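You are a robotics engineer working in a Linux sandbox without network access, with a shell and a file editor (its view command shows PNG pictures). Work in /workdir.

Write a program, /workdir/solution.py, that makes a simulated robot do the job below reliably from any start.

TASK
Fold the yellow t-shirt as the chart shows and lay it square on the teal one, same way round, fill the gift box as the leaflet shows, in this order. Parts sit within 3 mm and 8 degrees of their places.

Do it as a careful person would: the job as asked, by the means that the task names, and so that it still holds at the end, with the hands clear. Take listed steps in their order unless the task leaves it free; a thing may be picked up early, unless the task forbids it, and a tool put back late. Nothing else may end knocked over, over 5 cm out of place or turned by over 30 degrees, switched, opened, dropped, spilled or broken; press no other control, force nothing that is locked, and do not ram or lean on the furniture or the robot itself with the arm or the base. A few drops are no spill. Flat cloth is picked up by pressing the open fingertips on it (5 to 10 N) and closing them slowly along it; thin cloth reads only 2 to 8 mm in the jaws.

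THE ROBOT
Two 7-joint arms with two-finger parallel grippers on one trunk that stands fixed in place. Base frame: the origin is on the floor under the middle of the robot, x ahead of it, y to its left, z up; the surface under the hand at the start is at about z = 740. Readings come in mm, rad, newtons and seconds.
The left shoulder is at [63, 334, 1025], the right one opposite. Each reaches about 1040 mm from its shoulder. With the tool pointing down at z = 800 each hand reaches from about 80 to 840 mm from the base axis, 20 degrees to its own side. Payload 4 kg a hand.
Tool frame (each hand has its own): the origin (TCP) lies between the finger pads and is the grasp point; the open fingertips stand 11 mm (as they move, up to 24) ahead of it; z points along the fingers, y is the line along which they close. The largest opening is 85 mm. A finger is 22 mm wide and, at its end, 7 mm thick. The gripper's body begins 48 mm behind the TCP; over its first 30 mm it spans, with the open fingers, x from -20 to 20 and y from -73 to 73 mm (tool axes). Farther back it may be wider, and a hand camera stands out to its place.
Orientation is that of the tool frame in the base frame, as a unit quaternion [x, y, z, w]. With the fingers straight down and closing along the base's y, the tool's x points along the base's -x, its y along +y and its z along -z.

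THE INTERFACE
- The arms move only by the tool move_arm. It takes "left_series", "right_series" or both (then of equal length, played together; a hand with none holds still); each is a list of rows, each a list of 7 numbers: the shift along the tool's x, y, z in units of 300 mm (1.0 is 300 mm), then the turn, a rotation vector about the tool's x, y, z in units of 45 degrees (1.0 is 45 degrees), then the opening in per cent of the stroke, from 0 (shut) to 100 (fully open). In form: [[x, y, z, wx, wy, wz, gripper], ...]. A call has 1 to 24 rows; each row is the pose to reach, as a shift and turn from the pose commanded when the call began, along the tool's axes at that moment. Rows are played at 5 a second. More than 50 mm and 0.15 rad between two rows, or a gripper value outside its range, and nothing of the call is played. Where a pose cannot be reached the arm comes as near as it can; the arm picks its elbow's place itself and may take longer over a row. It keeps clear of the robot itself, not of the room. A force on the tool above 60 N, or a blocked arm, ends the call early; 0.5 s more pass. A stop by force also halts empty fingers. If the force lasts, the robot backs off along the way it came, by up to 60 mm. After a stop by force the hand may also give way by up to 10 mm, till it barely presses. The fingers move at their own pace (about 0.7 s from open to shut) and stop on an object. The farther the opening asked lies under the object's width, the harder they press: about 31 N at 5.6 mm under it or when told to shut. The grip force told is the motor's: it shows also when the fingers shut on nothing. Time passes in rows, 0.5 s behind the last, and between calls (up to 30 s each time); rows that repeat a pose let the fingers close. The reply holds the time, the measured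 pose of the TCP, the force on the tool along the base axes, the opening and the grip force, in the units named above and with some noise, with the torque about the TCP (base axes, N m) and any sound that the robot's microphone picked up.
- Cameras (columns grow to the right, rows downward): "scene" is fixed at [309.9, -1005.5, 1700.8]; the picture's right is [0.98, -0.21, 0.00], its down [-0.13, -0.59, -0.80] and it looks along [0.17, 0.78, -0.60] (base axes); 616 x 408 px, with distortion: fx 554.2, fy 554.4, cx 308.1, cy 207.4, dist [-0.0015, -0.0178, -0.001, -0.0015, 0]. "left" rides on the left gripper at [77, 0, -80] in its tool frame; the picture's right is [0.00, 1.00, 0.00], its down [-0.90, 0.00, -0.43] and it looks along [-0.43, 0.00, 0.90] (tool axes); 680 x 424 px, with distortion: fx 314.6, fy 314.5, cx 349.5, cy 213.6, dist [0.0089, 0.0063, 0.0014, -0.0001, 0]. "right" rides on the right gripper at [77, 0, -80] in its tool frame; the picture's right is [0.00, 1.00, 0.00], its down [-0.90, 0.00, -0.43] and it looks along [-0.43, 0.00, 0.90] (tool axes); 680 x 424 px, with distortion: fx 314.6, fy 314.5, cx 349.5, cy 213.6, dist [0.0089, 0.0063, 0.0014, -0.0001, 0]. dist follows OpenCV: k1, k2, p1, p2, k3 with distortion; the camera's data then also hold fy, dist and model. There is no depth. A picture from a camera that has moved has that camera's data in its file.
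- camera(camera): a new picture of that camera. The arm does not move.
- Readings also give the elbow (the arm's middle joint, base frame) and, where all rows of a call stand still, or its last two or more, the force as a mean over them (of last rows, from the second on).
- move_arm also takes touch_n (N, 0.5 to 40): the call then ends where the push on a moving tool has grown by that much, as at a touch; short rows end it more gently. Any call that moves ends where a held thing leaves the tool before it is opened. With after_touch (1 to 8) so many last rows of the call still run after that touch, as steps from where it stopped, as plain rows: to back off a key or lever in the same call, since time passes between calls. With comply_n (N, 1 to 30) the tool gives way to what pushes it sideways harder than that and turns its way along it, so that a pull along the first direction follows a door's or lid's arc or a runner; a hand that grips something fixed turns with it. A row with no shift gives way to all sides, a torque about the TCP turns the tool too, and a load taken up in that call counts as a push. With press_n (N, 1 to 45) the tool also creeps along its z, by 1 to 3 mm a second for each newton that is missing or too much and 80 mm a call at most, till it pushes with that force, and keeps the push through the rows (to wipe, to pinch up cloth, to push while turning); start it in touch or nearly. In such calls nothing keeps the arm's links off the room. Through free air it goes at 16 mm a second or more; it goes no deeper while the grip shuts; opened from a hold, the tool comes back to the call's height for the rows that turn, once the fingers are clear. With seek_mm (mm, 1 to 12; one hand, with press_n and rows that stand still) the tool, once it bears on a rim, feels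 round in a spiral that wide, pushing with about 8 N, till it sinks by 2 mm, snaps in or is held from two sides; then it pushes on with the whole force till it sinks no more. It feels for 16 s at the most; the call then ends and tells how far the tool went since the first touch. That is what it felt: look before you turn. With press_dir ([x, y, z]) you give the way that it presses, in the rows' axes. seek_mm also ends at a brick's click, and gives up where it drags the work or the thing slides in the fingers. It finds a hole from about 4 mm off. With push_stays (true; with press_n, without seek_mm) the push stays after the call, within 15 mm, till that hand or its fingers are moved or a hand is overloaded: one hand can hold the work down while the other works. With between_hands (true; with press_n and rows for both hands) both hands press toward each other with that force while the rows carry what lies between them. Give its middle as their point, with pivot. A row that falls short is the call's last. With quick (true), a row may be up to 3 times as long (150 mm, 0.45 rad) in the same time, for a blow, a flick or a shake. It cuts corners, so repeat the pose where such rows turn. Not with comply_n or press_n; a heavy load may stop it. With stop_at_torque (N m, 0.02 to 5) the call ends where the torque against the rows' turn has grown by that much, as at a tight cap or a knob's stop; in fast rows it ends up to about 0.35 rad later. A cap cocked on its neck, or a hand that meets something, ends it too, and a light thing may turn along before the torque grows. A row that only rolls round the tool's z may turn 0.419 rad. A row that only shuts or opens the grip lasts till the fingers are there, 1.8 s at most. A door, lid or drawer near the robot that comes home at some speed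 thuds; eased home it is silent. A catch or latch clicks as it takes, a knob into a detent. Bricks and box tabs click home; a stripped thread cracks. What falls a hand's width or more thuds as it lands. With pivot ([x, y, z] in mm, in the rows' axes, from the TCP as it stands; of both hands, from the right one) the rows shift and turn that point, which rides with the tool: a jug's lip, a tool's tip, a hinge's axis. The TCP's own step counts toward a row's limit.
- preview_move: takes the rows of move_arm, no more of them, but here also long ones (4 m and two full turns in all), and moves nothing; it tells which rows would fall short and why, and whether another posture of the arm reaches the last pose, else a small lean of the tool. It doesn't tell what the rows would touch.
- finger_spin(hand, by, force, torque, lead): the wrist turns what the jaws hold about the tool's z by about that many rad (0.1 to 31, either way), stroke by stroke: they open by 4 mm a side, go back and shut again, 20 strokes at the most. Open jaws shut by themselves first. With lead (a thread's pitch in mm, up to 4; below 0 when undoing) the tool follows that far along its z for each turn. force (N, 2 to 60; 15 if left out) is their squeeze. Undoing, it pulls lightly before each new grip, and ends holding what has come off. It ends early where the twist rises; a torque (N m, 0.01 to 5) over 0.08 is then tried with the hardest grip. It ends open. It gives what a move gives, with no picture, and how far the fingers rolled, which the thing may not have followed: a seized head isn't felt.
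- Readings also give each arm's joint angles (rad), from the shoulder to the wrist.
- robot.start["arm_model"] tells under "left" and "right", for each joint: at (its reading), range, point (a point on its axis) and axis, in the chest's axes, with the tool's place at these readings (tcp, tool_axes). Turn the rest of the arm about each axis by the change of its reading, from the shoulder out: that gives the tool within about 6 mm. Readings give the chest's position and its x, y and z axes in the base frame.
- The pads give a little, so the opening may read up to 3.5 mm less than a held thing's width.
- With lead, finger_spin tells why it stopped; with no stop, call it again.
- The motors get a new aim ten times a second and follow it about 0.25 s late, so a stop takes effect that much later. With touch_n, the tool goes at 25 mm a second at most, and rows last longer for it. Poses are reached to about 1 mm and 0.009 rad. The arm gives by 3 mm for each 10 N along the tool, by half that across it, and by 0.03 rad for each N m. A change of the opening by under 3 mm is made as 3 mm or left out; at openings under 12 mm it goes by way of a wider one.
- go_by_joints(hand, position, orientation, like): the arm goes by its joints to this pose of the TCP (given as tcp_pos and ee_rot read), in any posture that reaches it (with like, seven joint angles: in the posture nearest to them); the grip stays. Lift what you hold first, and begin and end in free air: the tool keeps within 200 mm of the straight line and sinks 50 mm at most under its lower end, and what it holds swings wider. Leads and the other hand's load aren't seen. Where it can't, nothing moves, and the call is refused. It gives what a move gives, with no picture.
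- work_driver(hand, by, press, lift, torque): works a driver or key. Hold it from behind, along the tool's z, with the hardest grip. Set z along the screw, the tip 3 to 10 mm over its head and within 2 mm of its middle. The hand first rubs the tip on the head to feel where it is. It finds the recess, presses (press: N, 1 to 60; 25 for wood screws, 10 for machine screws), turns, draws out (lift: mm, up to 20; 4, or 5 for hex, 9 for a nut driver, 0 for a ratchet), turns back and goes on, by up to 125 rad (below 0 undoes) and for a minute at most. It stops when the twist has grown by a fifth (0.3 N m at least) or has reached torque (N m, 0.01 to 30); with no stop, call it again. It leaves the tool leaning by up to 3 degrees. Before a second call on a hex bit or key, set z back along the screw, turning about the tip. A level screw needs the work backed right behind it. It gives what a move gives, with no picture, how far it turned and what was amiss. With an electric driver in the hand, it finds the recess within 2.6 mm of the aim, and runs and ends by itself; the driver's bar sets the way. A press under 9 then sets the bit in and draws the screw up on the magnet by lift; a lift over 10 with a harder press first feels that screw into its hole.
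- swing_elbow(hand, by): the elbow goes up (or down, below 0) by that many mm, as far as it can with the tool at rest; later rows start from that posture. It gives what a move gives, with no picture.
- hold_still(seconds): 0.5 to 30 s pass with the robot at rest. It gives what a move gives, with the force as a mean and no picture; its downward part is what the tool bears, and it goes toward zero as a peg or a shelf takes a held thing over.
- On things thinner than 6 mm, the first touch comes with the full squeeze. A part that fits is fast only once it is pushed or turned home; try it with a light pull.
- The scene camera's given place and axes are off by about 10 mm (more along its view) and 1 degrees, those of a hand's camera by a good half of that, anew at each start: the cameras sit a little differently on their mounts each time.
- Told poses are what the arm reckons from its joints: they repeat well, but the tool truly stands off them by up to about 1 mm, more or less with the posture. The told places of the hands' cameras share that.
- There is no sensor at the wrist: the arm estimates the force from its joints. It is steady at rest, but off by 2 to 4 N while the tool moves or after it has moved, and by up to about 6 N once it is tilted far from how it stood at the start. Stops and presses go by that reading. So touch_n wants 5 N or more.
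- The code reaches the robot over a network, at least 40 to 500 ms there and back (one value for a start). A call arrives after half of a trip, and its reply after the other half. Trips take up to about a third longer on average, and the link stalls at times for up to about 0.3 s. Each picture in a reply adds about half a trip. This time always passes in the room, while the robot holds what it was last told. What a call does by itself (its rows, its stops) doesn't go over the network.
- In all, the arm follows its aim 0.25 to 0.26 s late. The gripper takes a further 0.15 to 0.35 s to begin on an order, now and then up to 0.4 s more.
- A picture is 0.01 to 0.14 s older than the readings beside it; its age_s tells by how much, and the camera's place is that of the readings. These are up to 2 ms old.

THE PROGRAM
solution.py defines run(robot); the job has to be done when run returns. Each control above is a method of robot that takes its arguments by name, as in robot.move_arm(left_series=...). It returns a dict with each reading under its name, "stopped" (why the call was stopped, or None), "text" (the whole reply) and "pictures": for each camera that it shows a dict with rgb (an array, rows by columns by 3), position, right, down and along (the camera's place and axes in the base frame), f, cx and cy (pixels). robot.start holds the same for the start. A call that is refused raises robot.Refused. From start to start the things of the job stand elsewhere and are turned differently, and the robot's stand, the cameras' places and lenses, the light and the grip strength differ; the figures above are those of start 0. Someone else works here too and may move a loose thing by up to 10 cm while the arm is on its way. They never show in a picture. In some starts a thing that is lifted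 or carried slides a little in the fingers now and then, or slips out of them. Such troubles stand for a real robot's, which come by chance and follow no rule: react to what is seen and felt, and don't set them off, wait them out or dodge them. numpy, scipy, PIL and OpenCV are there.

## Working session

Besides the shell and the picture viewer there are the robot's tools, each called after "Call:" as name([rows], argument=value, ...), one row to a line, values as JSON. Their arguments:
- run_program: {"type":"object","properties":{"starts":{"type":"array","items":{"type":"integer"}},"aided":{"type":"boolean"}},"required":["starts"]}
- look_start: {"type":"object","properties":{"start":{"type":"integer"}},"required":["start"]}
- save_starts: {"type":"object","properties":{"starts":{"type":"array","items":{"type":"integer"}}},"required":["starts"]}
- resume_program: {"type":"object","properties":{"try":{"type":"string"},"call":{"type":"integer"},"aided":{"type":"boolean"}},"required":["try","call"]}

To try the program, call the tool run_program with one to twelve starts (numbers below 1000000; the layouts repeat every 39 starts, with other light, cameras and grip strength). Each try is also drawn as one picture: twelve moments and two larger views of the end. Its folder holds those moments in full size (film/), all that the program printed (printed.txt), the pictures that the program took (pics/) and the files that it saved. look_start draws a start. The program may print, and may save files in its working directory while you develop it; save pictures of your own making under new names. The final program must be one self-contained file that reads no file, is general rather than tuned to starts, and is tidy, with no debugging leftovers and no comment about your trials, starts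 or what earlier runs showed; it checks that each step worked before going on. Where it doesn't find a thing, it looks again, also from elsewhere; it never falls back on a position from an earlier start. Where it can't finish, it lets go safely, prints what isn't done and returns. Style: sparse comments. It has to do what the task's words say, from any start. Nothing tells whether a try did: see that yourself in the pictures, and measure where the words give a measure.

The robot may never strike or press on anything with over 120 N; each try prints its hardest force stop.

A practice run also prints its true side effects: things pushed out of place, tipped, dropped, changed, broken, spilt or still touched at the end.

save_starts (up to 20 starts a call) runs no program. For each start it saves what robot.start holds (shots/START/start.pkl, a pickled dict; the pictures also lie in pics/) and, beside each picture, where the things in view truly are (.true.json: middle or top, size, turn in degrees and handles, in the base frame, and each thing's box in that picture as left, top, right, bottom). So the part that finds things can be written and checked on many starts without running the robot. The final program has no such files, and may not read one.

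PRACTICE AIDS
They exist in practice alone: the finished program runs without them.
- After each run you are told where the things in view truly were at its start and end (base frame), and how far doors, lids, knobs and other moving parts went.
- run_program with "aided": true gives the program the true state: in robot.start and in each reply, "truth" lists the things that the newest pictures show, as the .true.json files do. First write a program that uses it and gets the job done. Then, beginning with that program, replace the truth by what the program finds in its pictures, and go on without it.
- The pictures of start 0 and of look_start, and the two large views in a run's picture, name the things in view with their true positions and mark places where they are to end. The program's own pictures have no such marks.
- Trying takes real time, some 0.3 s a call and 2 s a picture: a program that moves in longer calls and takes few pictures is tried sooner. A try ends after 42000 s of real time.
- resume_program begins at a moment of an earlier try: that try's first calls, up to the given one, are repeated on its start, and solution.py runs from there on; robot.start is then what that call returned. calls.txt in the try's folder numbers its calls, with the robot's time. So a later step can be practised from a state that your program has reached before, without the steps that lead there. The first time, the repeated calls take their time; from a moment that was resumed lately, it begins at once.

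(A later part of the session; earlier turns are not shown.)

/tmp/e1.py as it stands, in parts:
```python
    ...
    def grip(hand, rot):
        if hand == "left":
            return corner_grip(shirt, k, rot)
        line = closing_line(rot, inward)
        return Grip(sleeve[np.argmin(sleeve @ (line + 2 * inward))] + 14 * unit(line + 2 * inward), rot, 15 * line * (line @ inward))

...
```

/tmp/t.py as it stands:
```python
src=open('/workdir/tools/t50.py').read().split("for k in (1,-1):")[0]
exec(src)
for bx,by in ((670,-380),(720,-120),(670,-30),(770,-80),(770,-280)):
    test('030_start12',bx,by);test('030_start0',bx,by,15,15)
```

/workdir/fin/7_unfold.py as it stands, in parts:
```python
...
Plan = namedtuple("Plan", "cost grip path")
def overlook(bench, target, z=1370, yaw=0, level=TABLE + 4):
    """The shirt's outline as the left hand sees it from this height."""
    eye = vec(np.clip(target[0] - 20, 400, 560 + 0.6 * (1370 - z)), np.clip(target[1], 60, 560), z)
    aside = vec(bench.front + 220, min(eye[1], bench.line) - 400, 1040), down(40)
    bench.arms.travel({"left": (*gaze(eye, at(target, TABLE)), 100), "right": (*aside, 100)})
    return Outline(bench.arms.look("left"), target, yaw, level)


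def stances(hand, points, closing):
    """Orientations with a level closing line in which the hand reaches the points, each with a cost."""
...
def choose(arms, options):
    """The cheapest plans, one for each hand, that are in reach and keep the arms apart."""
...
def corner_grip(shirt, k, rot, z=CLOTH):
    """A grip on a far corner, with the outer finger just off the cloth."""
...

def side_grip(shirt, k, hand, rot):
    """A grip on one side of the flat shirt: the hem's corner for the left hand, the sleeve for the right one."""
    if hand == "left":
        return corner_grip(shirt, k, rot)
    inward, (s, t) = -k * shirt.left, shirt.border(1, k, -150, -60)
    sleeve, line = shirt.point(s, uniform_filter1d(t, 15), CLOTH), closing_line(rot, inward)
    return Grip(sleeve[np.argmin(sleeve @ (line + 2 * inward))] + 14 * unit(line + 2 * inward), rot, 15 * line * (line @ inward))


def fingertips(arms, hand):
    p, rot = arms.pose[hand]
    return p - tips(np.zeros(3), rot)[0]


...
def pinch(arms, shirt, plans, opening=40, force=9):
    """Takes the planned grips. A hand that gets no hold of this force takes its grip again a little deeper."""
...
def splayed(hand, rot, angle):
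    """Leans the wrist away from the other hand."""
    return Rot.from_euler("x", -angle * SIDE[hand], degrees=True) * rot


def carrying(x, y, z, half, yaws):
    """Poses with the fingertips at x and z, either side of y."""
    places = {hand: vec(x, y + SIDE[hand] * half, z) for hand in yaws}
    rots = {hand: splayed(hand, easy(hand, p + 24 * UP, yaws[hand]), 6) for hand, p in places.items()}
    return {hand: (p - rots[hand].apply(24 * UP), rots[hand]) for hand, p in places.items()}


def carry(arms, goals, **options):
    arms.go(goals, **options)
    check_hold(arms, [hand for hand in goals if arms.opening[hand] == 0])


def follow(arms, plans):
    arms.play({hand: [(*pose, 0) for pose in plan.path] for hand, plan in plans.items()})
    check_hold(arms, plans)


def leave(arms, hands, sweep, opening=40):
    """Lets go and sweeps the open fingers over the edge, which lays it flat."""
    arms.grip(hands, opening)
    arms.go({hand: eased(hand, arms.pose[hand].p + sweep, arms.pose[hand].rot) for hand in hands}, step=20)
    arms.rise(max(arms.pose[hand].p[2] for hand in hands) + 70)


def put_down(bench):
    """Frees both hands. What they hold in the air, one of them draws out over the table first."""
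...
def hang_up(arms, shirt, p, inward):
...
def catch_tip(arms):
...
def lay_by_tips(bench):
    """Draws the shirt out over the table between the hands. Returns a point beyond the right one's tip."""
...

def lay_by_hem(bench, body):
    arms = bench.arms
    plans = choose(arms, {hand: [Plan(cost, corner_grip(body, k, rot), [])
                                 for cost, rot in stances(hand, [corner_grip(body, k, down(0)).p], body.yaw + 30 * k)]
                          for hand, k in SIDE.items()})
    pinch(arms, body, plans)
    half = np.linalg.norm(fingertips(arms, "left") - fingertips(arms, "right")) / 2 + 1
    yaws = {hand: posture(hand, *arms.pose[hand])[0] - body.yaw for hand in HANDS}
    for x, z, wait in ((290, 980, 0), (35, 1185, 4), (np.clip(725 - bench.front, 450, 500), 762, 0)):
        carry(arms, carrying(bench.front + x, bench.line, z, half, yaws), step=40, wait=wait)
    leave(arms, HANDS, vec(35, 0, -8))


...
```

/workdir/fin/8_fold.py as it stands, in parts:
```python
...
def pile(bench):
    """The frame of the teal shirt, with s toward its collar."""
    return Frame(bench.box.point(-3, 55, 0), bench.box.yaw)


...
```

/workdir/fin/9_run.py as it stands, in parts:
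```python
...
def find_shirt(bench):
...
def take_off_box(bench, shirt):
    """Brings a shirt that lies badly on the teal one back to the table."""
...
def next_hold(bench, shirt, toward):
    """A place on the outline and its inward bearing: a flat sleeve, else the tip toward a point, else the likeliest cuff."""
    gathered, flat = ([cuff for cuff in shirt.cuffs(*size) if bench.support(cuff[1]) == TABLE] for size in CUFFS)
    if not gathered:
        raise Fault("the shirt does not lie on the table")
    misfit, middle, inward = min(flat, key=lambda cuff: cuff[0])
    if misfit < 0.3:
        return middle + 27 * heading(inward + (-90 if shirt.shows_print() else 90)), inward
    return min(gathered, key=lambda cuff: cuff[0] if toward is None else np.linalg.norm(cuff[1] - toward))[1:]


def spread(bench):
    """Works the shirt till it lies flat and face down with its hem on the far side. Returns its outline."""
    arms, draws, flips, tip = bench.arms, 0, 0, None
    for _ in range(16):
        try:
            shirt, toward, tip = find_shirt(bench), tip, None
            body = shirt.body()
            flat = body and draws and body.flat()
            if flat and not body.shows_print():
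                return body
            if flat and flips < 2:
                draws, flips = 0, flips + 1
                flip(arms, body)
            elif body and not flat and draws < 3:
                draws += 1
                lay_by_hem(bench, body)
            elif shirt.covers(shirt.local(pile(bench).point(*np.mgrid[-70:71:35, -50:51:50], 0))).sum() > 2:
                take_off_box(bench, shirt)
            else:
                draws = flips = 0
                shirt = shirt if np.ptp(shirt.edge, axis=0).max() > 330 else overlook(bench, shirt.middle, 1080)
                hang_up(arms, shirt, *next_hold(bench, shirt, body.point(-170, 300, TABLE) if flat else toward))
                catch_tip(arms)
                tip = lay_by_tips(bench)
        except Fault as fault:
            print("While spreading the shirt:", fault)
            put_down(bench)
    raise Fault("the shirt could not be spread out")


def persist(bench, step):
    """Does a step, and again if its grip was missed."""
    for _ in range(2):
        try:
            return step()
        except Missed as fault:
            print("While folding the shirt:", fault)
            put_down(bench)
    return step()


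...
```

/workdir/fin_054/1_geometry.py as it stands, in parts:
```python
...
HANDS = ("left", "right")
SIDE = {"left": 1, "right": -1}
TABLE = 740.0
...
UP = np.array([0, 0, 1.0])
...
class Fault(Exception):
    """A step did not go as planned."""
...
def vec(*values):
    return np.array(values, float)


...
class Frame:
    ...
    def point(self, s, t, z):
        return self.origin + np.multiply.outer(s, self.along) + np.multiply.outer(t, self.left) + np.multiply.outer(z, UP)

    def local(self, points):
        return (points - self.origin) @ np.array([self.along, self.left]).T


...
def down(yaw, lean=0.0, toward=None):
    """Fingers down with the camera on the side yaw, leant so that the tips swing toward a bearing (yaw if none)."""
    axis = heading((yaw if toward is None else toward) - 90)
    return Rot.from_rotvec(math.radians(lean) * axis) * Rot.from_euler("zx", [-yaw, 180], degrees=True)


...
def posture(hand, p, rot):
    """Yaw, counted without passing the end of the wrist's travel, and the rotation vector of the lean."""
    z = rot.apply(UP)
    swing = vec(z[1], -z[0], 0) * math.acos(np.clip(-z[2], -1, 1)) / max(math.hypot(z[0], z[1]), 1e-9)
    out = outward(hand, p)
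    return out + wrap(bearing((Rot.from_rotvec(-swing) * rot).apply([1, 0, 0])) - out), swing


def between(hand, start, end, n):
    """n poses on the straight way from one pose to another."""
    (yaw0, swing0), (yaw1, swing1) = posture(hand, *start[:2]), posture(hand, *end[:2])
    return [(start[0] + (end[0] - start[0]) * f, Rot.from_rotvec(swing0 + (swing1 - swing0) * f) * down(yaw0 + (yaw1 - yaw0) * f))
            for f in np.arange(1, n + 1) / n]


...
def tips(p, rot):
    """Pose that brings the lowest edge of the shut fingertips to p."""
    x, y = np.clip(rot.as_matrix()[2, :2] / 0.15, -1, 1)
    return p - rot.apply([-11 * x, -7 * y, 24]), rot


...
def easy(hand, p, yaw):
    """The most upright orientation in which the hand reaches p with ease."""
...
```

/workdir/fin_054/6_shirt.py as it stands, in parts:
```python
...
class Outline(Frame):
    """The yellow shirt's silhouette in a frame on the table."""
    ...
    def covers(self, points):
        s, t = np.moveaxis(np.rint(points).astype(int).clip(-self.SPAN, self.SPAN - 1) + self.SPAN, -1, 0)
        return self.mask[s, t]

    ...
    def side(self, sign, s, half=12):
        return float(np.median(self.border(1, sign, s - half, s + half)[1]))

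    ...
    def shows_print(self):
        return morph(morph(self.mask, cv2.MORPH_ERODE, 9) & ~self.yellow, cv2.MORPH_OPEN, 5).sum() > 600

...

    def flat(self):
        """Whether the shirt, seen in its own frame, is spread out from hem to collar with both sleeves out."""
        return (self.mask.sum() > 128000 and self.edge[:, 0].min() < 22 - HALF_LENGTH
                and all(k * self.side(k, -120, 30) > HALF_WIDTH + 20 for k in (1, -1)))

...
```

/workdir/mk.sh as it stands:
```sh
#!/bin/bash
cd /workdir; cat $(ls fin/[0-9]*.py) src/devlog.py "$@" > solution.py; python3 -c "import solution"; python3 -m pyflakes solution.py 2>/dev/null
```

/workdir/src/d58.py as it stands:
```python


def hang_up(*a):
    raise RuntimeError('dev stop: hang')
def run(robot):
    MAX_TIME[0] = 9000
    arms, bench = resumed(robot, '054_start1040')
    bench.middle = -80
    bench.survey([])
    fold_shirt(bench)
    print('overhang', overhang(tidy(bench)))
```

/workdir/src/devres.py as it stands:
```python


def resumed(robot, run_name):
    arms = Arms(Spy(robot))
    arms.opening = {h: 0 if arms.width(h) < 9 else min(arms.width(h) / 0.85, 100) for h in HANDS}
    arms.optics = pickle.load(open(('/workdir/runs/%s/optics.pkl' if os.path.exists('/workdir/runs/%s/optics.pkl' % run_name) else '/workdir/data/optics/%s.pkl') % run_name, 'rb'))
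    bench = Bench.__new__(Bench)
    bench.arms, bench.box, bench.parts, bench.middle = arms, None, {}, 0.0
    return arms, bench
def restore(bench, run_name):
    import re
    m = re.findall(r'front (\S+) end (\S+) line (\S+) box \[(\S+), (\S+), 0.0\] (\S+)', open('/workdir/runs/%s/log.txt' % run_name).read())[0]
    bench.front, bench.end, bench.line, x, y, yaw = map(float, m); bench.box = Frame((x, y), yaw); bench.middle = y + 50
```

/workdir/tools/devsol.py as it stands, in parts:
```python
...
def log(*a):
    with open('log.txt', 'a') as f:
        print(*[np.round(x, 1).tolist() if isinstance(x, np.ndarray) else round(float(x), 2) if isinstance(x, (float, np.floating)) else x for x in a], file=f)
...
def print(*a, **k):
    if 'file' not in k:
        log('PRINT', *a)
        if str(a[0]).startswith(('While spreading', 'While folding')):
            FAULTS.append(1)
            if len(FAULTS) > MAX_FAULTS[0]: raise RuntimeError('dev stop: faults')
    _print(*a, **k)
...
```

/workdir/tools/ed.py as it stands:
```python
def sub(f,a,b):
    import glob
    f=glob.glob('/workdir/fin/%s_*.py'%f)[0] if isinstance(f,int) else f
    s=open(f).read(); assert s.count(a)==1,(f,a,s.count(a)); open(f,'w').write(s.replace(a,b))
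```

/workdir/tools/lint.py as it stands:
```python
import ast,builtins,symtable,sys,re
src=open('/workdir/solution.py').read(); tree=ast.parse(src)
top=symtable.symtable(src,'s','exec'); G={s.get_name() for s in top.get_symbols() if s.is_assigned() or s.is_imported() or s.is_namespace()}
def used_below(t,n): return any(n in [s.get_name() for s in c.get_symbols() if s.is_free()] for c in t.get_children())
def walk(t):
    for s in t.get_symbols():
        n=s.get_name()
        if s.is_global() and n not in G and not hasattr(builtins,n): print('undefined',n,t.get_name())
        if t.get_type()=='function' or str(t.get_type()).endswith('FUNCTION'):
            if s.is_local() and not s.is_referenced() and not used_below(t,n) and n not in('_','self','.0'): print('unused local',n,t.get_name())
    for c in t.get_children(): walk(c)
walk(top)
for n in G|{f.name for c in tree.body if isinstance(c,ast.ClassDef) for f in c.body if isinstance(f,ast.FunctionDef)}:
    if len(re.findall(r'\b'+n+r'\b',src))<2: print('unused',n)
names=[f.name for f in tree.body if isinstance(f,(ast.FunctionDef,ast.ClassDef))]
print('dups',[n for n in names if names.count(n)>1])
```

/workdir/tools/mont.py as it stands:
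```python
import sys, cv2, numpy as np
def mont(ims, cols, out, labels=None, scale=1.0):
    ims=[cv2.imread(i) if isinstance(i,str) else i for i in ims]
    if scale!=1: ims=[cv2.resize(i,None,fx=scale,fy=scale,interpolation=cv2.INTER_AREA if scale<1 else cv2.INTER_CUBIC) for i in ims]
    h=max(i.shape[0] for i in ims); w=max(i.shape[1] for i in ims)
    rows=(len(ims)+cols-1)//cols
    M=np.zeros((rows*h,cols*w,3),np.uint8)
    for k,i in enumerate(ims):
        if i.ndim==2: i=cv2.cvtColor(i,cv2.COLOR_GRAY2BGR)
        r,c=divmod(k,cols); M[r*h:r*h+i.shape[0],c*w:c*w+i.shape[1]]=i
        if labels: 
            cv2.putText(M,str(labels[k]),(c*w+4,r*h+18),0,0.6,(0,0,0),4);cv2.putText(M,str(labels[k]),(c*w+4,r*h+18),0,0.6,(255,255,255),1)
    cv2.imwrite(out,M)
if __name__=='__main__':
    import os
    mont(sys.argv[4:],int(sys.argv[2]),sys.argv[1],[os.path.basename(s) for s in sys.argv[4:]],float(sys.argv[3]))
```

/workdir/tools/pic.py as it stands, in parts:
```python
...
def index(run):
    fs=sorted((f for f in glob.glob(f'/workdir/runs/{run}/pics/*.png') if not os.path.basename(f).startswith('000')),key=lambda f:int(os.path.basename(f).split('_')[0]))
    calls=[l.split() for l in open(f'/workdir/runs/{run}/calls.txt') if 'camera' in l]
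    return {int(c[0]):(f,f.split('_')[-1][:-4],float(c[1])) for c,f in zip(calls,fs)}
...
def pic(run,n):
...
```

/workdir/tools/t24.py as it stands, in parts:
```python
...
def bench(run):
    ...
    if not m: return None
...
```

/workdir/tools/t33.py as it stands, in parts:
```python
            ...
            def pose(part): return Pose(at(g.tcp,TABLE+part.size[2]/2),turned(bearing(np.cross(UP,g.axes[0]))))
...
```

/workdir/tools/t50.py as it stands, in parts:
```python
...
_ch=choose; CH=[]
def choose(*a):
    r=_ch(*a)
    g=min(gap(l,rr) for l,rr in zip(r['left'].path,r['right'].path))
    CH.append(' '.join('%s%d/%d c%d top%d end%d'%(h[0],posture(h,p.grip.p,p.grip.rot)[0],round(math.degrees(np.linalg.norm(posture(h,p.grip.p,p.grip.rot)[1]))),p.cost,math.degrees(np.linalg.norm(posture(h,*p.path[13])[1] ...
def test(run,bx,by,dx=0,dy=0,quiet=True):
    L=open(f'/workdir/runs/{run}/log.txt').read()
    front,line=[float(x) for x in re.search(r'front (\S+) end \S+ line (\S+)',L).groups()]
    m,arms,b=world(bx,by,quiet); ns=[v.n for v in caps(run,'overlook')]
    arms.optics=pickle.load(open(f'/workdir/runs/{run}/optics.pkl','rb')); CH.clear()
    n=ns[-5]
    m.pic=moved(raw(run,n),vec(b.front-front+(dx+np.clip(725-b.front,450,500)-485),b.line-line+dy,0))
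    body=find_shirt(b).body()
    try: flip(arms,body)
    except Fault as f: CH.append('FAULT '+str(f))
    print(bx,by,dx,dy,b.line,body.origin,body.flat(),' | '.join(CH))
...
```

View /workdir/view/a.png

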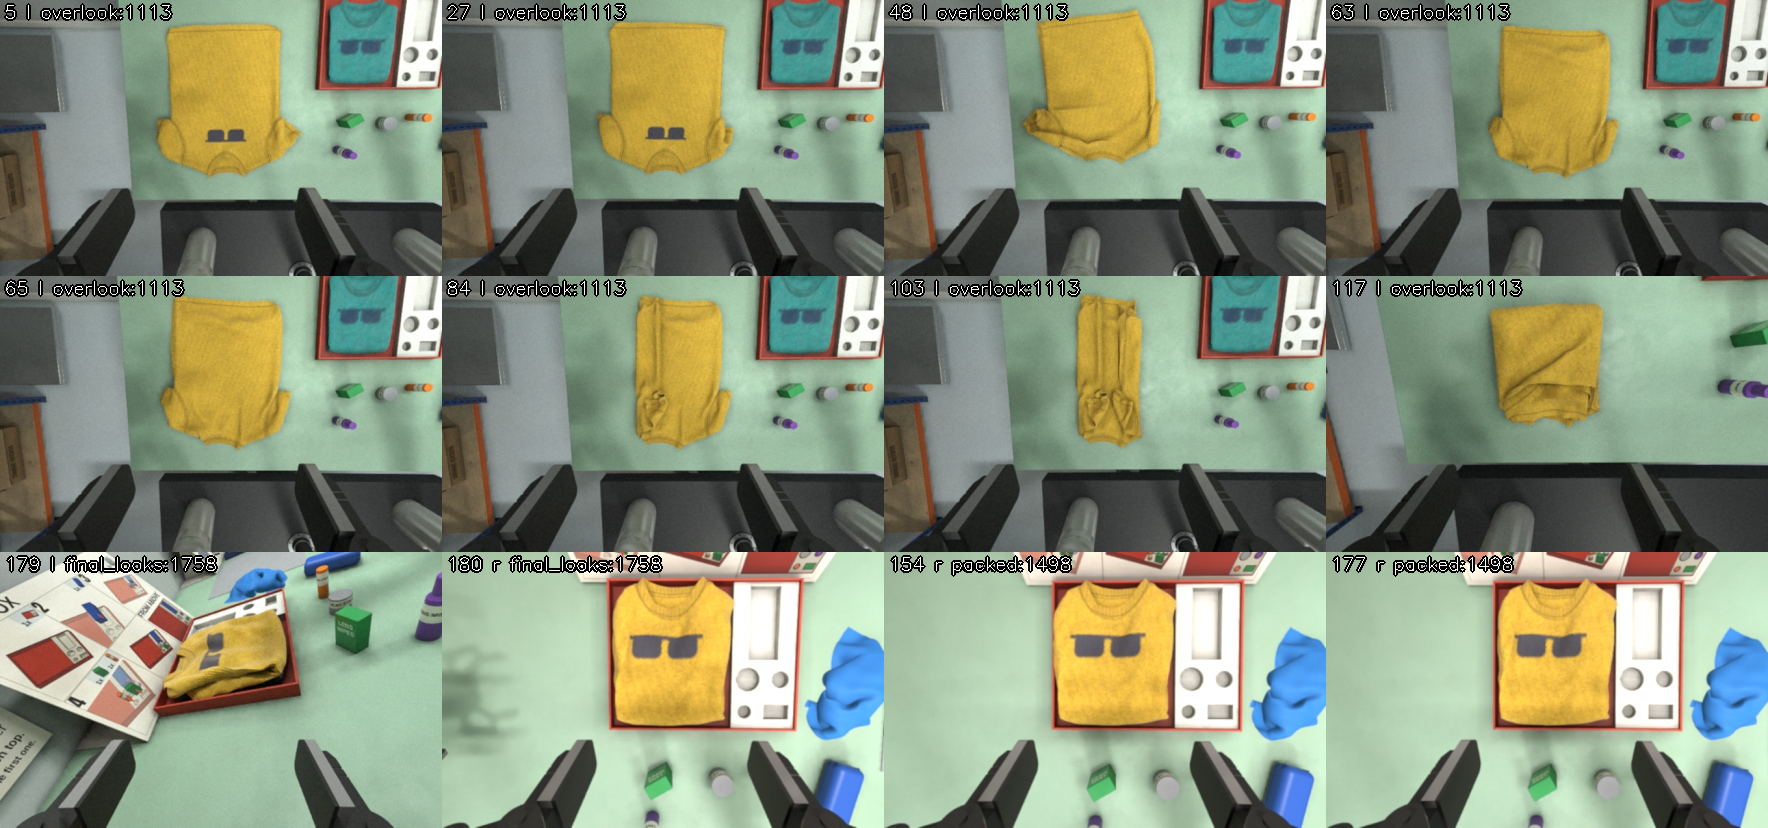

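```bash
cd /workdir && python3 - <<'EOF'
import glob,re
for f in sorted(glob.glob('runs/0[3-5]*/log.txt')):
    L=open(f).read().split('\n')
    ov=[l for l in L if l.strip().startswith('overhang')]
    for i,l in enumerate(L):
        if l.startswith('STEP fold_side'):
            m=re.search(r'sides (\[\[.*?\]\]) ends (\S+) \S+ area (\d+)',L[i+1])
            if m: print(f.split('/')[1],m.group(1)[:42],m.group(2),m.group(3),L[i+1].split()[-1],[o.split()[-1] for o in ov])
            break
EOF
```

```text
030_start0 [[139, -159], [232, -199], [164, -162], [1 -219.0 143338 0.96 ['16.5']
030_start12 [[155, -160], [236, -210], [163, -161], [1 -220.0 146788 0.99 ['6.5']
030_start23 [[153, -155], [230, -206], [163, -163], [1 -220.0 144932 0.97 []
033_start29 [[151, -154], [233, -194], [162, -161], [1 -218.0 145145 0.95 ['10.5']
033_start41 [[151, -157], [215, -193], [161, -161], [1 -219.0 142733 0.94 ['9.5']
033_start46 [[155, -158], [231, -198], [163, -162], [1 -219.0 145500 0.97 ['11.5']
033_start48 [[150, -143], [202, -203], [164, -162], [1 -217.0 142783 0.94 ['13.5']
033_start62 [[137, -157], [185, -206], [163, -163], [1 -218.0 140602 0.93 ['13.5']
033_start74 [[143, -156], [237, -186], [201, -161], [1 -219.0 143442 0.96 ['11.5']
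034_start44 [[150, -156], [216, -204], [164, -162], [1 -220.0 144315 0.96 ['12.5']
034_start54 [[131, -151], [207, -186], [162, -161], [1 -218.0 140324 0.93 ['9.5']
034_start61 [[134, -147], [211, -197], [163, -161], [1 -220.0 142318 0.95 ['6.5']
034_start63 [[130, -149], [221, -197], [161, -163], [1 -217.0 142281 0.95 ['6.5']
034_start67 [[150, -155], [191, -189], [163, -163], [1 -221.0 142231 0.94 ['7.5']
034_start68 [[122, -148], [234, -190], [201, -158], [1 -215.0 137143 0.9 ['9.5']
042_start112 [[150, -151], [200, -196], [162, -163], [1 -216.0 141695 0.94 ['17.0']
042_start79 [[146, -158], [229, -195], [166, -159], [1 -219.0 143874 0.96 ['7.5']
042_start81 [[149, -149], [198, -193], [163, -161], [1 -218.0 141190 0.94 ['8.5']
042_start88 [[156, -156], [222, -199], [166, -162], [1 -219.0 142802 0.95 ['7.5']
042_start91 [[146, -156], [197, -192], [161, -161], [1 -218.0 140028 0.93 ['15.0']
042_start94 [[148, -157], [238, -197], [165, -161], [1 -220.0 145630 0.98 ['16.0']
056_start1040 [[157, -151], [202, -191], [163, -161], [1 -218.0 142014 0.95 ['7.5']
058_start1040 [[104, -128], [183, -181], [180, -155], [1 -212.0 134024 0.89 ['17.0']
```

```bash
cd /workdir && cat > /tmp/e7.py <<'EOF'
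exec(open('/workdir/tools/ed.py').read())
sub(7,'''def side_grip(shirt, k, hand, rot):
    """A grip on one side of the flat shirt: the hem's corner for the left hand, the sleeve for the right one."""
    if hand == "left":
        return corner_grip(shirt, k, rot)
    inward,''','''def sleeve_grip(shirt, k, rot):
    inward,''')
sub(7,'''def fingertips(arms, hand):
''','''def side_grip(shirt, k, hand, rot):
    return (corner_grip if hand == "left" else sleeve_grip)(shirt, k, rot)


def fingertips(arms, hand):
''')
s=open('/workdir/fin/7_unfold.py').read()
s=s[:s.index('def lay_by_hem(')]+'''def pinch_pair(arms, body, grip, skew):
    """Each hand takes this grip on its own side of the shirt."""
    options = {hand: [Plan(cost, grip(body, k, rot), []) for cost, rot in stances(hand, [grip(body, k, down(0)).p], body.yaw + skew * k)]
               for hand, k in SIDE.items()}
    pinch(arms, body, choose(arms, options))


def lay_by_sleeves(bench, body):
    pinch_pair(bench.arms, body, sleeve_grip, 90)
    return lay_by_tips(bench)


def lay_by_hem(bench, body):
    arms = bench.arms
    pinch_pair(arms, body, corner_grip, 30)
    half = np.linalg.norm(fingertips(arms, "left") - fingertips(arms, "right")) / 2 + 1
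    yaws = {hand: posture(hand, *arms.pose[hand])[0] - body.yaw for hand in HANDS}
    for x, z, wait in ((290, 980, 0), (35, 1185, 4), (np.clip(725 - bench.front, 450, 500), 762, 0)):
        carry(arms, carrying(bench.front + x, bench.line, z, half, yaws), step=40, wait=wait)
    leave(arms, HANDS, vec(35, 0, -8))


def flip(bench, body):
    """Turns the flat shirt over: its right side is lifted till it just hangs free, and drawn down to the left."""
    arms, beyond = bench.arms, min(40, 300 - body.origin[1])

    def plan(hand, cost, rot):
        grip, (z, t) = side_grip(body, -1, hand, rot), (368, 130) if hand == "left" else (460, 200)
        s, yaw = body.local(grip.p + grip.slide)[0], posture(hand, grip.p, rot)[0]
        top, end = (tips(p, splayed(hand, easy(hand, p + 24 * UP, yaw), 15))
                    for p in (body.point(s, -280, TABLE + z), body.point(s, t + beyond, TABLE + 30)))
        return Plan(cost, grip, between(hand, tips(grip.p + grip.slide, rot), top, 13) + between(hand, top, end, 18))

    ends = {hand: side_grip(body, -1, hand, down(body.yaw)).p for hand in HANDS}
    plans = choose(arms, {hand: [plan(hand, *stance) for stance in stances(hand, [p], body.yaw + 90)] for hand, p in ends.items()})
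    pinch(arms, body, plans)
    follow(arms, plans)
    leave(arms, HANDS, 35 * body.left - 12 * UP)
'''
open('/workdir/fin/7_unfold.py','w').write(s)
s=open('/workdir/fin/9_run.py').read()
a,b=s.index('def spread('),s.index('def persist(')
s=s[:a]+'''def spread(bench):
    """Works the shirt till it lies flat and face down with its hem on the far side. Returns its outline."""
    arms, done, tip = bench.arms, [], None
    for _ in range(16):
        try:
            shirt, toward, tip = find_shirt(bench), tip, None
            body, last = shirt.body(), done[-1] if done else None
            flat = body and last is lay_by_hem and body.flat(136500 if done.count(lay_by_hem) < 3 else 128000)
            if flat and not body.shows_print():
                return body
            if body and len(done) < 8:
                done.append(flip if flat else lay_by_sleeves if last in (lay_by_hem, flip) else lay_by_hem)
                tip = done[-1](bench, body)
            elif shirt.covers(shirt.local(pile(bench).point(*np.mgrid[-70:71:35, -50:51:50], 0))).sum() > 2:
                take_off_box(bench, shirt)
            else:
                done, shirt = [], shirt if np.ptp(shirt.edge, axis=0).max() > 330 else overlook(bench, shirt.middle, 1080)
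                hang_up(arms, shirt, *next_hold(bench, shirt, toward))
                catch_tip(arms)
                tip = lay_by_tips(bench)
        except Fault as fault:
            print("While spreading the shirt:", fault)
            put_down(bench)
    raise Fault("the shirt could not be spread out")


'''+s[b:]
open('/workdir/fin/9_run.py','w').write(s)
sub(6,'''    def flat(self):
        """Whether the shirt, seen in its own frame, is spread out from hem to collar with both sleeves out."""
        return (self.mask.sum() > 128000 and''','''    def flat(self, area):
        """Whether the shirt, seen in its own frame, is spread over this area from hem to collar with both sleeves out."""
        return (self.mask.sum() > area and''')
EOF
python3 /tmp/e7.py; sed -i 's/flip(arms,body)/(flip(b,body),find_shirt(b),lay_by_sleeves(b,body))/; s/body.flat()/body.flat(0)/' tools/t50.py
python3 - <<'EOF'
s=open('/workdir/tools/t50.py').read()
s=s.replace("    r=_ch(*a)\n","    r=_ch(*a)\n    if not r['left'].path: return r\n")
open('/workdir/tools/t50.py','w').write(s)
EOF
python3 /tmp/t.py 2>&1 | tail -40; cat tools/pic.py
```

```text
670 -380 0 0 100.0 [507.2 100.1   0. ] True l0/12 c7 top50 end14 r0/0 c3 top17 end26 gap 66
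670 -380 15 15 100.0 [520.  112.7   0. ] True l0/12 c7 top49 end15 r0/12 c8 top17 end29 gap 71
720 -120 0 0 250.0 [532.2 250.1   0. ] True l0/4 c3 top39 end14 r0/12 c9 top22 end55 gap 70
720 -120 15 15 250.0 [545.  262.7   0. ] True l0/4 c3 top39 end15 r0/24 c13 top24 end59 gap 73
670 -30 0 0 333.0 [507.2 333.1   0. ] True l0/0 c1 top29 end14 r0/12 c9 top25 end55 gap 57
670 -30 15 15 333.0 [520.  345.7   0. ] True l0/12 c5 top31 end15 r0/12 c9 top26 end57 gap 49
770 -80 0 0 283.0 [557.2 283.1   0. ] True l0/4 c3 top38 end14 r0/12 c9 top24 end59 gap 50
770 -80 15 15 283.0 [570.  295.7   0. ] True l0/8 c4 top40 end14 r0/24 c14 top26 end63 gap 58
770 -280 0 0 200.0 [557.2 200.1   0. ] True l0/12 c6 top45 end14 r0/12 c8 top21 end47 gap 66
770 -280 15 15 200.0 [570.  212.7   0. ] True l0/12 c6 top46 end14 r0/12 c8 top23 end53 gap 47
exec(open('/workdir/tools/cap.py').read().split("import os\nif __name__")[0])
import json,functools
def rawpic(f):
    p=json.load(open(f[:-4]+'.json')); p['rgb']=cv2.imread(f)[:,:,::-1].copy(); return p
@functools.lru_cache(None)
def index(run):
    fs=sorted((f for f in glob.glob(f'/workdir/runs/{run}/pics/*.png') if not os.path.basename(f).startswith('000')),key=lambda f:int(os.path.basename(f).split('_')[0]))
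    calls=[l.split() for l in open(f'/workdir/runs/{run}/calls.txt') if 'camera' in l]
    return {int(c[0]):(f,f.split('_')[-1][:-4],float(c[1])) for c,f in zip(calls,fs)}
@functools.lru_cache(None)
def optics(run):
    o={}
    for h in HANDS:
        t=[rawpic(f'/workdir/runs/{run}/pics/000_{h}.png')]+[rawpic(f) for f,hh,_ in list(index(run).values())[:4] if hh==h]
        v=View(t[0]); R=Rot.from_matrix(v.told_axes.T@CAMERA_AXES)
        o[h]=mount_error(t,Pose(v.told_eye-R.apply(CAMERA_AT),R)),colour_cast(View(t[-1]))
    pickle.dump(o,open(f'/workdir/runs/{run}/optics.pkl','wb')) if os.access(f'/workdir/runs/{run}',os.W_OK) else None
    os.makedirs('/workdir/data/optics',exist_ok=True); pickle.dump(o,open(f'/workdir/data/optics/{run}.pkl','wb'))
    return o
def pic(run,n):
    f,h,t=index(run)[n]; v=View(rawpic(f),*optics(run)[h]); v.hand,v.n,v.t=h,n,t
    R=v.told_axes.T@CAMERA_AXES; v.rot=Rot.from_matrix(R); v.tcp=v.told_eye-v.rot.apply(CAMERA_AT); return v
def label(v):
    y,s=posture(v.hand,v.tcp,v.rot); return '%d %s t%d %s y%d l%d'%(v.n,v.hand[0],v.t,v.tcp.round().astype(int).tolist(),y,round(math.degrees(np.linalg.norm(s))))
if __name__=='__main__' and len(sys.argv)>3:
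    run,cols,scale=sys.argv[1],int(sys.argv[2]),float(sys.argv[3]); ns=[]
    for a in sys.argv[4:]:
        lo,hi=(a.split('-')*2)[:2]; ns+=[n for n in index(run) if int(lo)<=n<=int(hi)]
    vs=[pic(run,n) for n in ns]
    if scale: show([v.rgb for v in vs],cols,[label(v) for v in vs],scale)
    else: print(' | '.join(label(v) for v in vs))
```

```bash
cd /workdir && cat > tools/t51.py <<'EOF'
exec(open('/workdir/tools/pic.py').read().split("\nif __name__")[0])
from multiprocessing import Pool
def one(run):
    I=index(run); ns=list(I); out=[]
    for i,n in enumerate(ns[:-1]):
        if I[n][1]!='left' or I[ns[i+1]][1]!='left' or i<5: continue
        p=json.load(open(I[n][0][:-4]+'.json'))
        if not 1365<p['position'][2]<1375: continue
        v=pic(run,n)
        try:
            b=Outline(v,(v.eye[0]+20,v.eye[1]),0).body()
        except Fault: continue
        if b and b.mask.sum()>115000: out.append((n,int(b.mask.sum()),bool(b.flat(0)),bool(b.shows_print())))
    return run,out
with Pool(4) as P:
    for r in P.imap(one,[os.path.basename(f) for a in sys.argv[1:] for f in sorted(glob.glob('/workdir/runs/%s_*'%a))]): print(*r)
EOF
timeout 550 python3 tools/t51.py 054 046; ./mk.sh src/devfull.py src/devres.py src/d58.py
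```

```text
054_start1039 [(81, 143432, True, False), (83, 143244, True, False)]
054_start1040 [(147, 144430, True, True), (262, 141842, True, True), (508, 142887, True, True), (738, 141784, True, True), (987, 146968, True, False), (989, 146944, True, False)]
054_start1041 [(99, 144613, True, False), (101, 144756, True, False)]
054_start1044 [(221, 145274, True, False), (223, 145262, True, False)]
054_start1045 [(121, 141056, True, False), (123, 140900, True, False)]
054_start1046 [(117, 143071, True, False), (119, 143140, True, False)]
054_start1047 [(84, 142372, True, False), (86, 142159, True, False)]
054_start1050 [(116, 145929, True, False), (118, 146044, True, False)]
054_start1051 [(119, 140964, True, False), (121, 140782, True, False)]
054_start1052 [(117, 144847, True, False), (119, 144827, True, False)]
046_start1018 [(80, 145529, True, False), (82, 145416, True, False)]
046_start1020 [(114, 133265, True, False), (116, 133207, True, False)]
046_start1022 [(139, 142963, True, True), (221, 138461, True, True), (296, 141479, True, True), (377, 142489, True, True), (459, 142106, True, True), (643, 141060, True, False), (645, 141083, True, False)]
046_start1025 [(122, 140083, True, False), (124, 140061, True, False)]
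046_start1028 [(122, 141315, True, False), (124, 141383, True, False)]
046_start1031 []
046_start1032 [(111, 144936, True, False), (113, 144683, True, False)]
046_start1033 [(80, 140515, True, False), (82, 140571, True, False)]
046_start1034 [(166, 142761, True, False), (168, 142814, True, False)]
046_start1035 [(194, 143552, True, True), (332, 142834, True, False), (334, 142831, True, False)]
```

Call:
resume_program(try="054_start1040", call=146, aided=true)

```text
start 1040: the program ran to its end; ended at 751 s after 183 calls; force stops 0; side effects: none; picture: runs/059_start1040/film.png
truly, at the start (base frame, mm): yellow t-shirt middle [593.0, 250.0, 761.0], its own corners (two of the hem, then the upper outer ends) [[558.0, 247.0, 750.0], [584.0, 253.0, 741.0], [615.0, 198.0, 741.0], [518.0, 312.0, 741.0]], the middle of its top edge [631.0, 297.0, 743.0], 23% lying open; small glasses case middle [474.0, 4.0, 759.0], turned 9.0 degrees; strap tin middle [441.0, -217.0, 757.0], turned 93.0 degrees; lens mist bottle middle [359.0, -90.0, 783.0], turned 38.0 degrees; sun stick middle [458.0, -292.0, 771.0], turned -107.0 degrees; wipes box middle [365.0, 37.0, 770.0], turned 138.0 degrees; blue cloth middle [616.0, -442.0, 762.0], its own corners [[629.0, -495.0, 740.0], [728.0, -447.0, 740.0], [671.0, -496.0, 771.0], [580.0, -375.0, 740.0]], 20% lying open; gift box middle [670.0, -180.0, 754.0], turned -90.0 degrees; folded teal t-shirt middle [667.0, -125.0, 754.0], turned -90.0 degrees
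truly, at the end (base frame, mm): yellow t-shirt middle [662.0, -127.0, 777.0], its own corners (two of the hem, then the upper outer ends) [[744.0, -67.0, 769.0], [743.0, -189.0, 767.0], [680.0, -179.0, 773.0], [670.0, -80.0, 773.0]], the middle of its top edge [785.0, -132.0, 763.0], 30% lying open; small glasses case middle [416.0, -425.0, 759.0], turned -105.0 degrees; strap tin middle [441.0, -217.0, 757.0], turned 93.0 degrees; lens mist bottle middle [359.0, -90.0, 783.0], turned 38.0 degrees; sun stick middle [458.0, -292.0, 771.0], turned -107.0 degrees; wipes box middle [450.0, -104.0, 770.0], turned 120.0 degrees; folded teal t-shirt middle [667.0, -125.0, 754.0], turned -90.0 degrees; gift box middle [670.0, -180.0, 754.0], turned -90.0 degrees; gift box leaflet middle [901.0, -170.0, 873.0], turned -90.0 degrees; blue cloth middle [616.0, -442.0, 762.0], its own corners [[629.0, -495.0, 740.0], [728.0, -447.0, 740.0], [671.0, -496.0, 771.0], [580.0, -375.0, 740.0]], 20% lying open
overhang 14.5
```

```bash
cd /workdir; grep -E "PRINT|STEP|sides|!!|REFUSED" runs/059_start1040/log.txt | cut -c1-260; rm -f view/a.png; python3 tools/cap.py 059_start1040 4 0.65 overlook final_looks packed
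```

```text
STEP lay_by_hem call 5
   sides [[162, -156], [209, -221], [162, -162], [160, -160], [161, -162]] ends -222.0 220.0 area 144289 [500.1, 250.0, 0.0] 1.0 [[706, 94, 742], [711, 412, 745], [394, 431, 741], [404, 45, 742], [289, 249, 742]] 767.0 0.97
STEP lay_by_hem call 66
   sides ?
STEP fold_side call 84
   sides [[150, -153], [194, -189], [161, -162], [160, -161], [161, -162]] ends -219.0 220.0 area 141297 [496.7, 254.4, 0.0] -1.26 [[708, 412, 751], [706, 93, 742], [398, 96, 741], [419, 425, 741], [288, 258, 742]] 769.0 0.94
STEP fold_side call 107
   sides [[81, -142], [87, -188], [84, -159], [83, -155], [79, -154]] ends -215.0 220.0 area 103966 [496.7, 254.4, 0.0] -1.26 [[708, 260, 754], [709, 100, 742], [402, 97, 741], [423, 299, 763], [290, 260, 742]] 797.0 0.7
STEP fold_hem call 129
   sides [[78, -96], [84, -92], [83, -90], [83, -86], [80, -81]] ends -215.0 223.0 area 73469 [496.7, 254.4, 0.0] -1.26 [[709, 261, 754], [710, 232, 759], [398, 213, 767], [424, 296, 763], [291, 257, 742]] 796.0 0.51
STEP turn_over call 143
   sides [[83, -93], [88, -89], [88, -90]] ends -208.0 7.0 area 36548 [496.7, 254.4, 0.0] -1.26 [[301, 270, 744], [301, 236, 744], [405, 217, 760], [430, 297, 760], [299, 259, 742]] 783.0 0.26
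PRINT overhang 14.5
```

View /workdir/view/a.png

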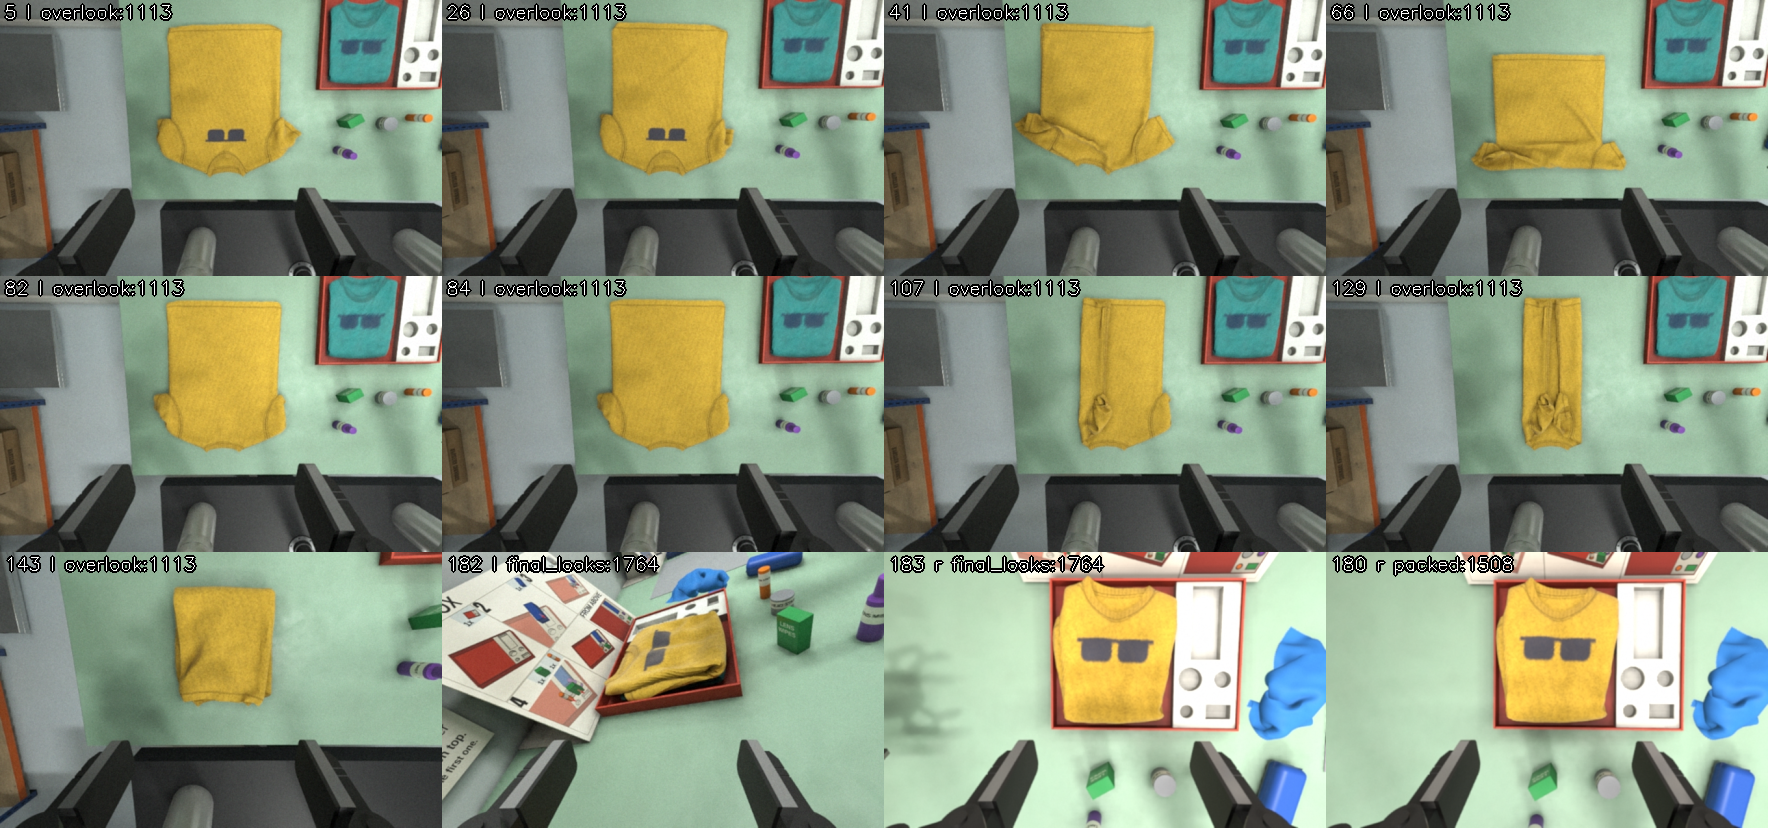

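```bash
cd /workdir && cat > /tmp/e8.py <<'EOF'
exec(open('/workdir/tools/ed.py').read())
s=open('/workdir/fin/9_run.py').read()
a,b=s.index('def spread('),s.index('def persist(')
s=s[:a]+'''def spread(bench):
    """Works the shirt till it lies flat and face down with its hem on the far side. Returns its outline."""
    arms, steps, last, tip = bench.arms, 0, None, None
    for _ in range(16):
        try:
            shirt, toward, tip = find_shirt(bench), tip, None
            body = shirt.body()
            flat = body and last is lay_by_hem and body.flat(136500 if steps < 5 else 128000)
            if flat and not body.shows_print():
                return body
            if body and steps < 8:
                steps += 1
                step = flip if flat else lay_by_sleeves if last in (lay_by_hem, flip) else lay_by_hem
                tip, last = step(bench, body), step
            elif shirt.covers(shirt.local(pile(bench).point(*np.mgrid[-70:71:35, -50:51:50], 0))).sum() > 2:
                take_off_box(bench, shirt)
            else:
                steps, last = 0, None
                shirt = shirt if np.ptp(shirt.edge, axis=0).max() > 330 else overlook(bench, shirt.middle, 1080)
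                hang_up(arms, shirt, *next_hold(bench, shirt, toward))
                catch_tip(arms)
                tip = lay_by_tips(bench)
        except Fault as fault:
            print("While spreading the shirt:", fault)
            put_down(bench)
    raise Fault("the shirt could not be spread out")


'''+s[b:]
open('/workdir/fin/9_run.py','w').write(s)
sub(9,'''    if misfit < 0.3:
''','''    if misfit < 0.3:  # hung by this corner of the cuff, the shirt tends to come down on its face
''')
sub(7,'''def side_grip(shirt, k, hand, rot):
''','''def side_grip(shirt, k, hand, rot):
    """Where both hands take one side of the shirt, the left one takes the hem and the right one the sleeve."""
''')
EOF
python3 /tmp/e8.py; python3 tools/t15.py 2>&1 | tail -14; cat fin/[0-9]*.py > solution.py; python3 tools/lint.py | grep -v local; python3 -c "import solution"; rm -rf fin_060; cp -r fin fin_060; cp solution.py data/solution_060.py; nproc
```

```text
670 -380 0 0 l-61/0 r58/0 | l0/0 r44/44 | l0/12 r0/0 | l89/24 r29/12 | l89/14 r89/14 | pat 0
670 -380 15 15 l-57/0 r62/0 | l0/24 r29/48 | l0/12 r0/0 | l89/24 r29/12 | l89/14 r89/14 | pat 0
670 -30 0 0 l-61/0 r58/4 | l0/24 r59/52 | l0/0 r0/12 | l104/12 r29/36 | l89/14 r89/14 | pat 15
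670 -30 15 15 l-57/0 r62/16 | l0/12 r59/56 | l0/12 r0/24 | l104/12 r29/40 | l89/14 r89/14 | pat 15
720 -30 0 0 l-61/0 r58/12 | l0/12 r59/56 | l0/0 r0/28 | l104/12 r29/40 | l89/14 r89/14 | pat 24
720 -30 15 15 l-57/0 r62/24 | l0/12 r59/56 | l0/12 r0/28 | l104/12 r29/44 | l89/20 r89/20 | pat 24
770 -280 0 0 l-61/0 r58/4 | l0/28 r44/44 | l0/12 r0/12 | l104/12 r29/28 | l89/14 r89/14 | pat 18
770 -280 15 15 l-57/0 r62/16 | l0/20 r44/44 | l0/12 r0/24 | l104/12 r29/28 | l89/14 r89/14 | pat 18
770 -80 0 0 l-61/0 r58/16 | l0/24 r59/44 | l0/4 r0/16 | l104/12 r29/36 | l89/14 r89/14 | pat 27
770 -80 15 15 l-57/0 r62/24 | l0/16 r59/48 | l0/8 r0/28 | l104/16 r29/40 | l89/14 r89/14 | pat 27
unused run
dups []
2
```

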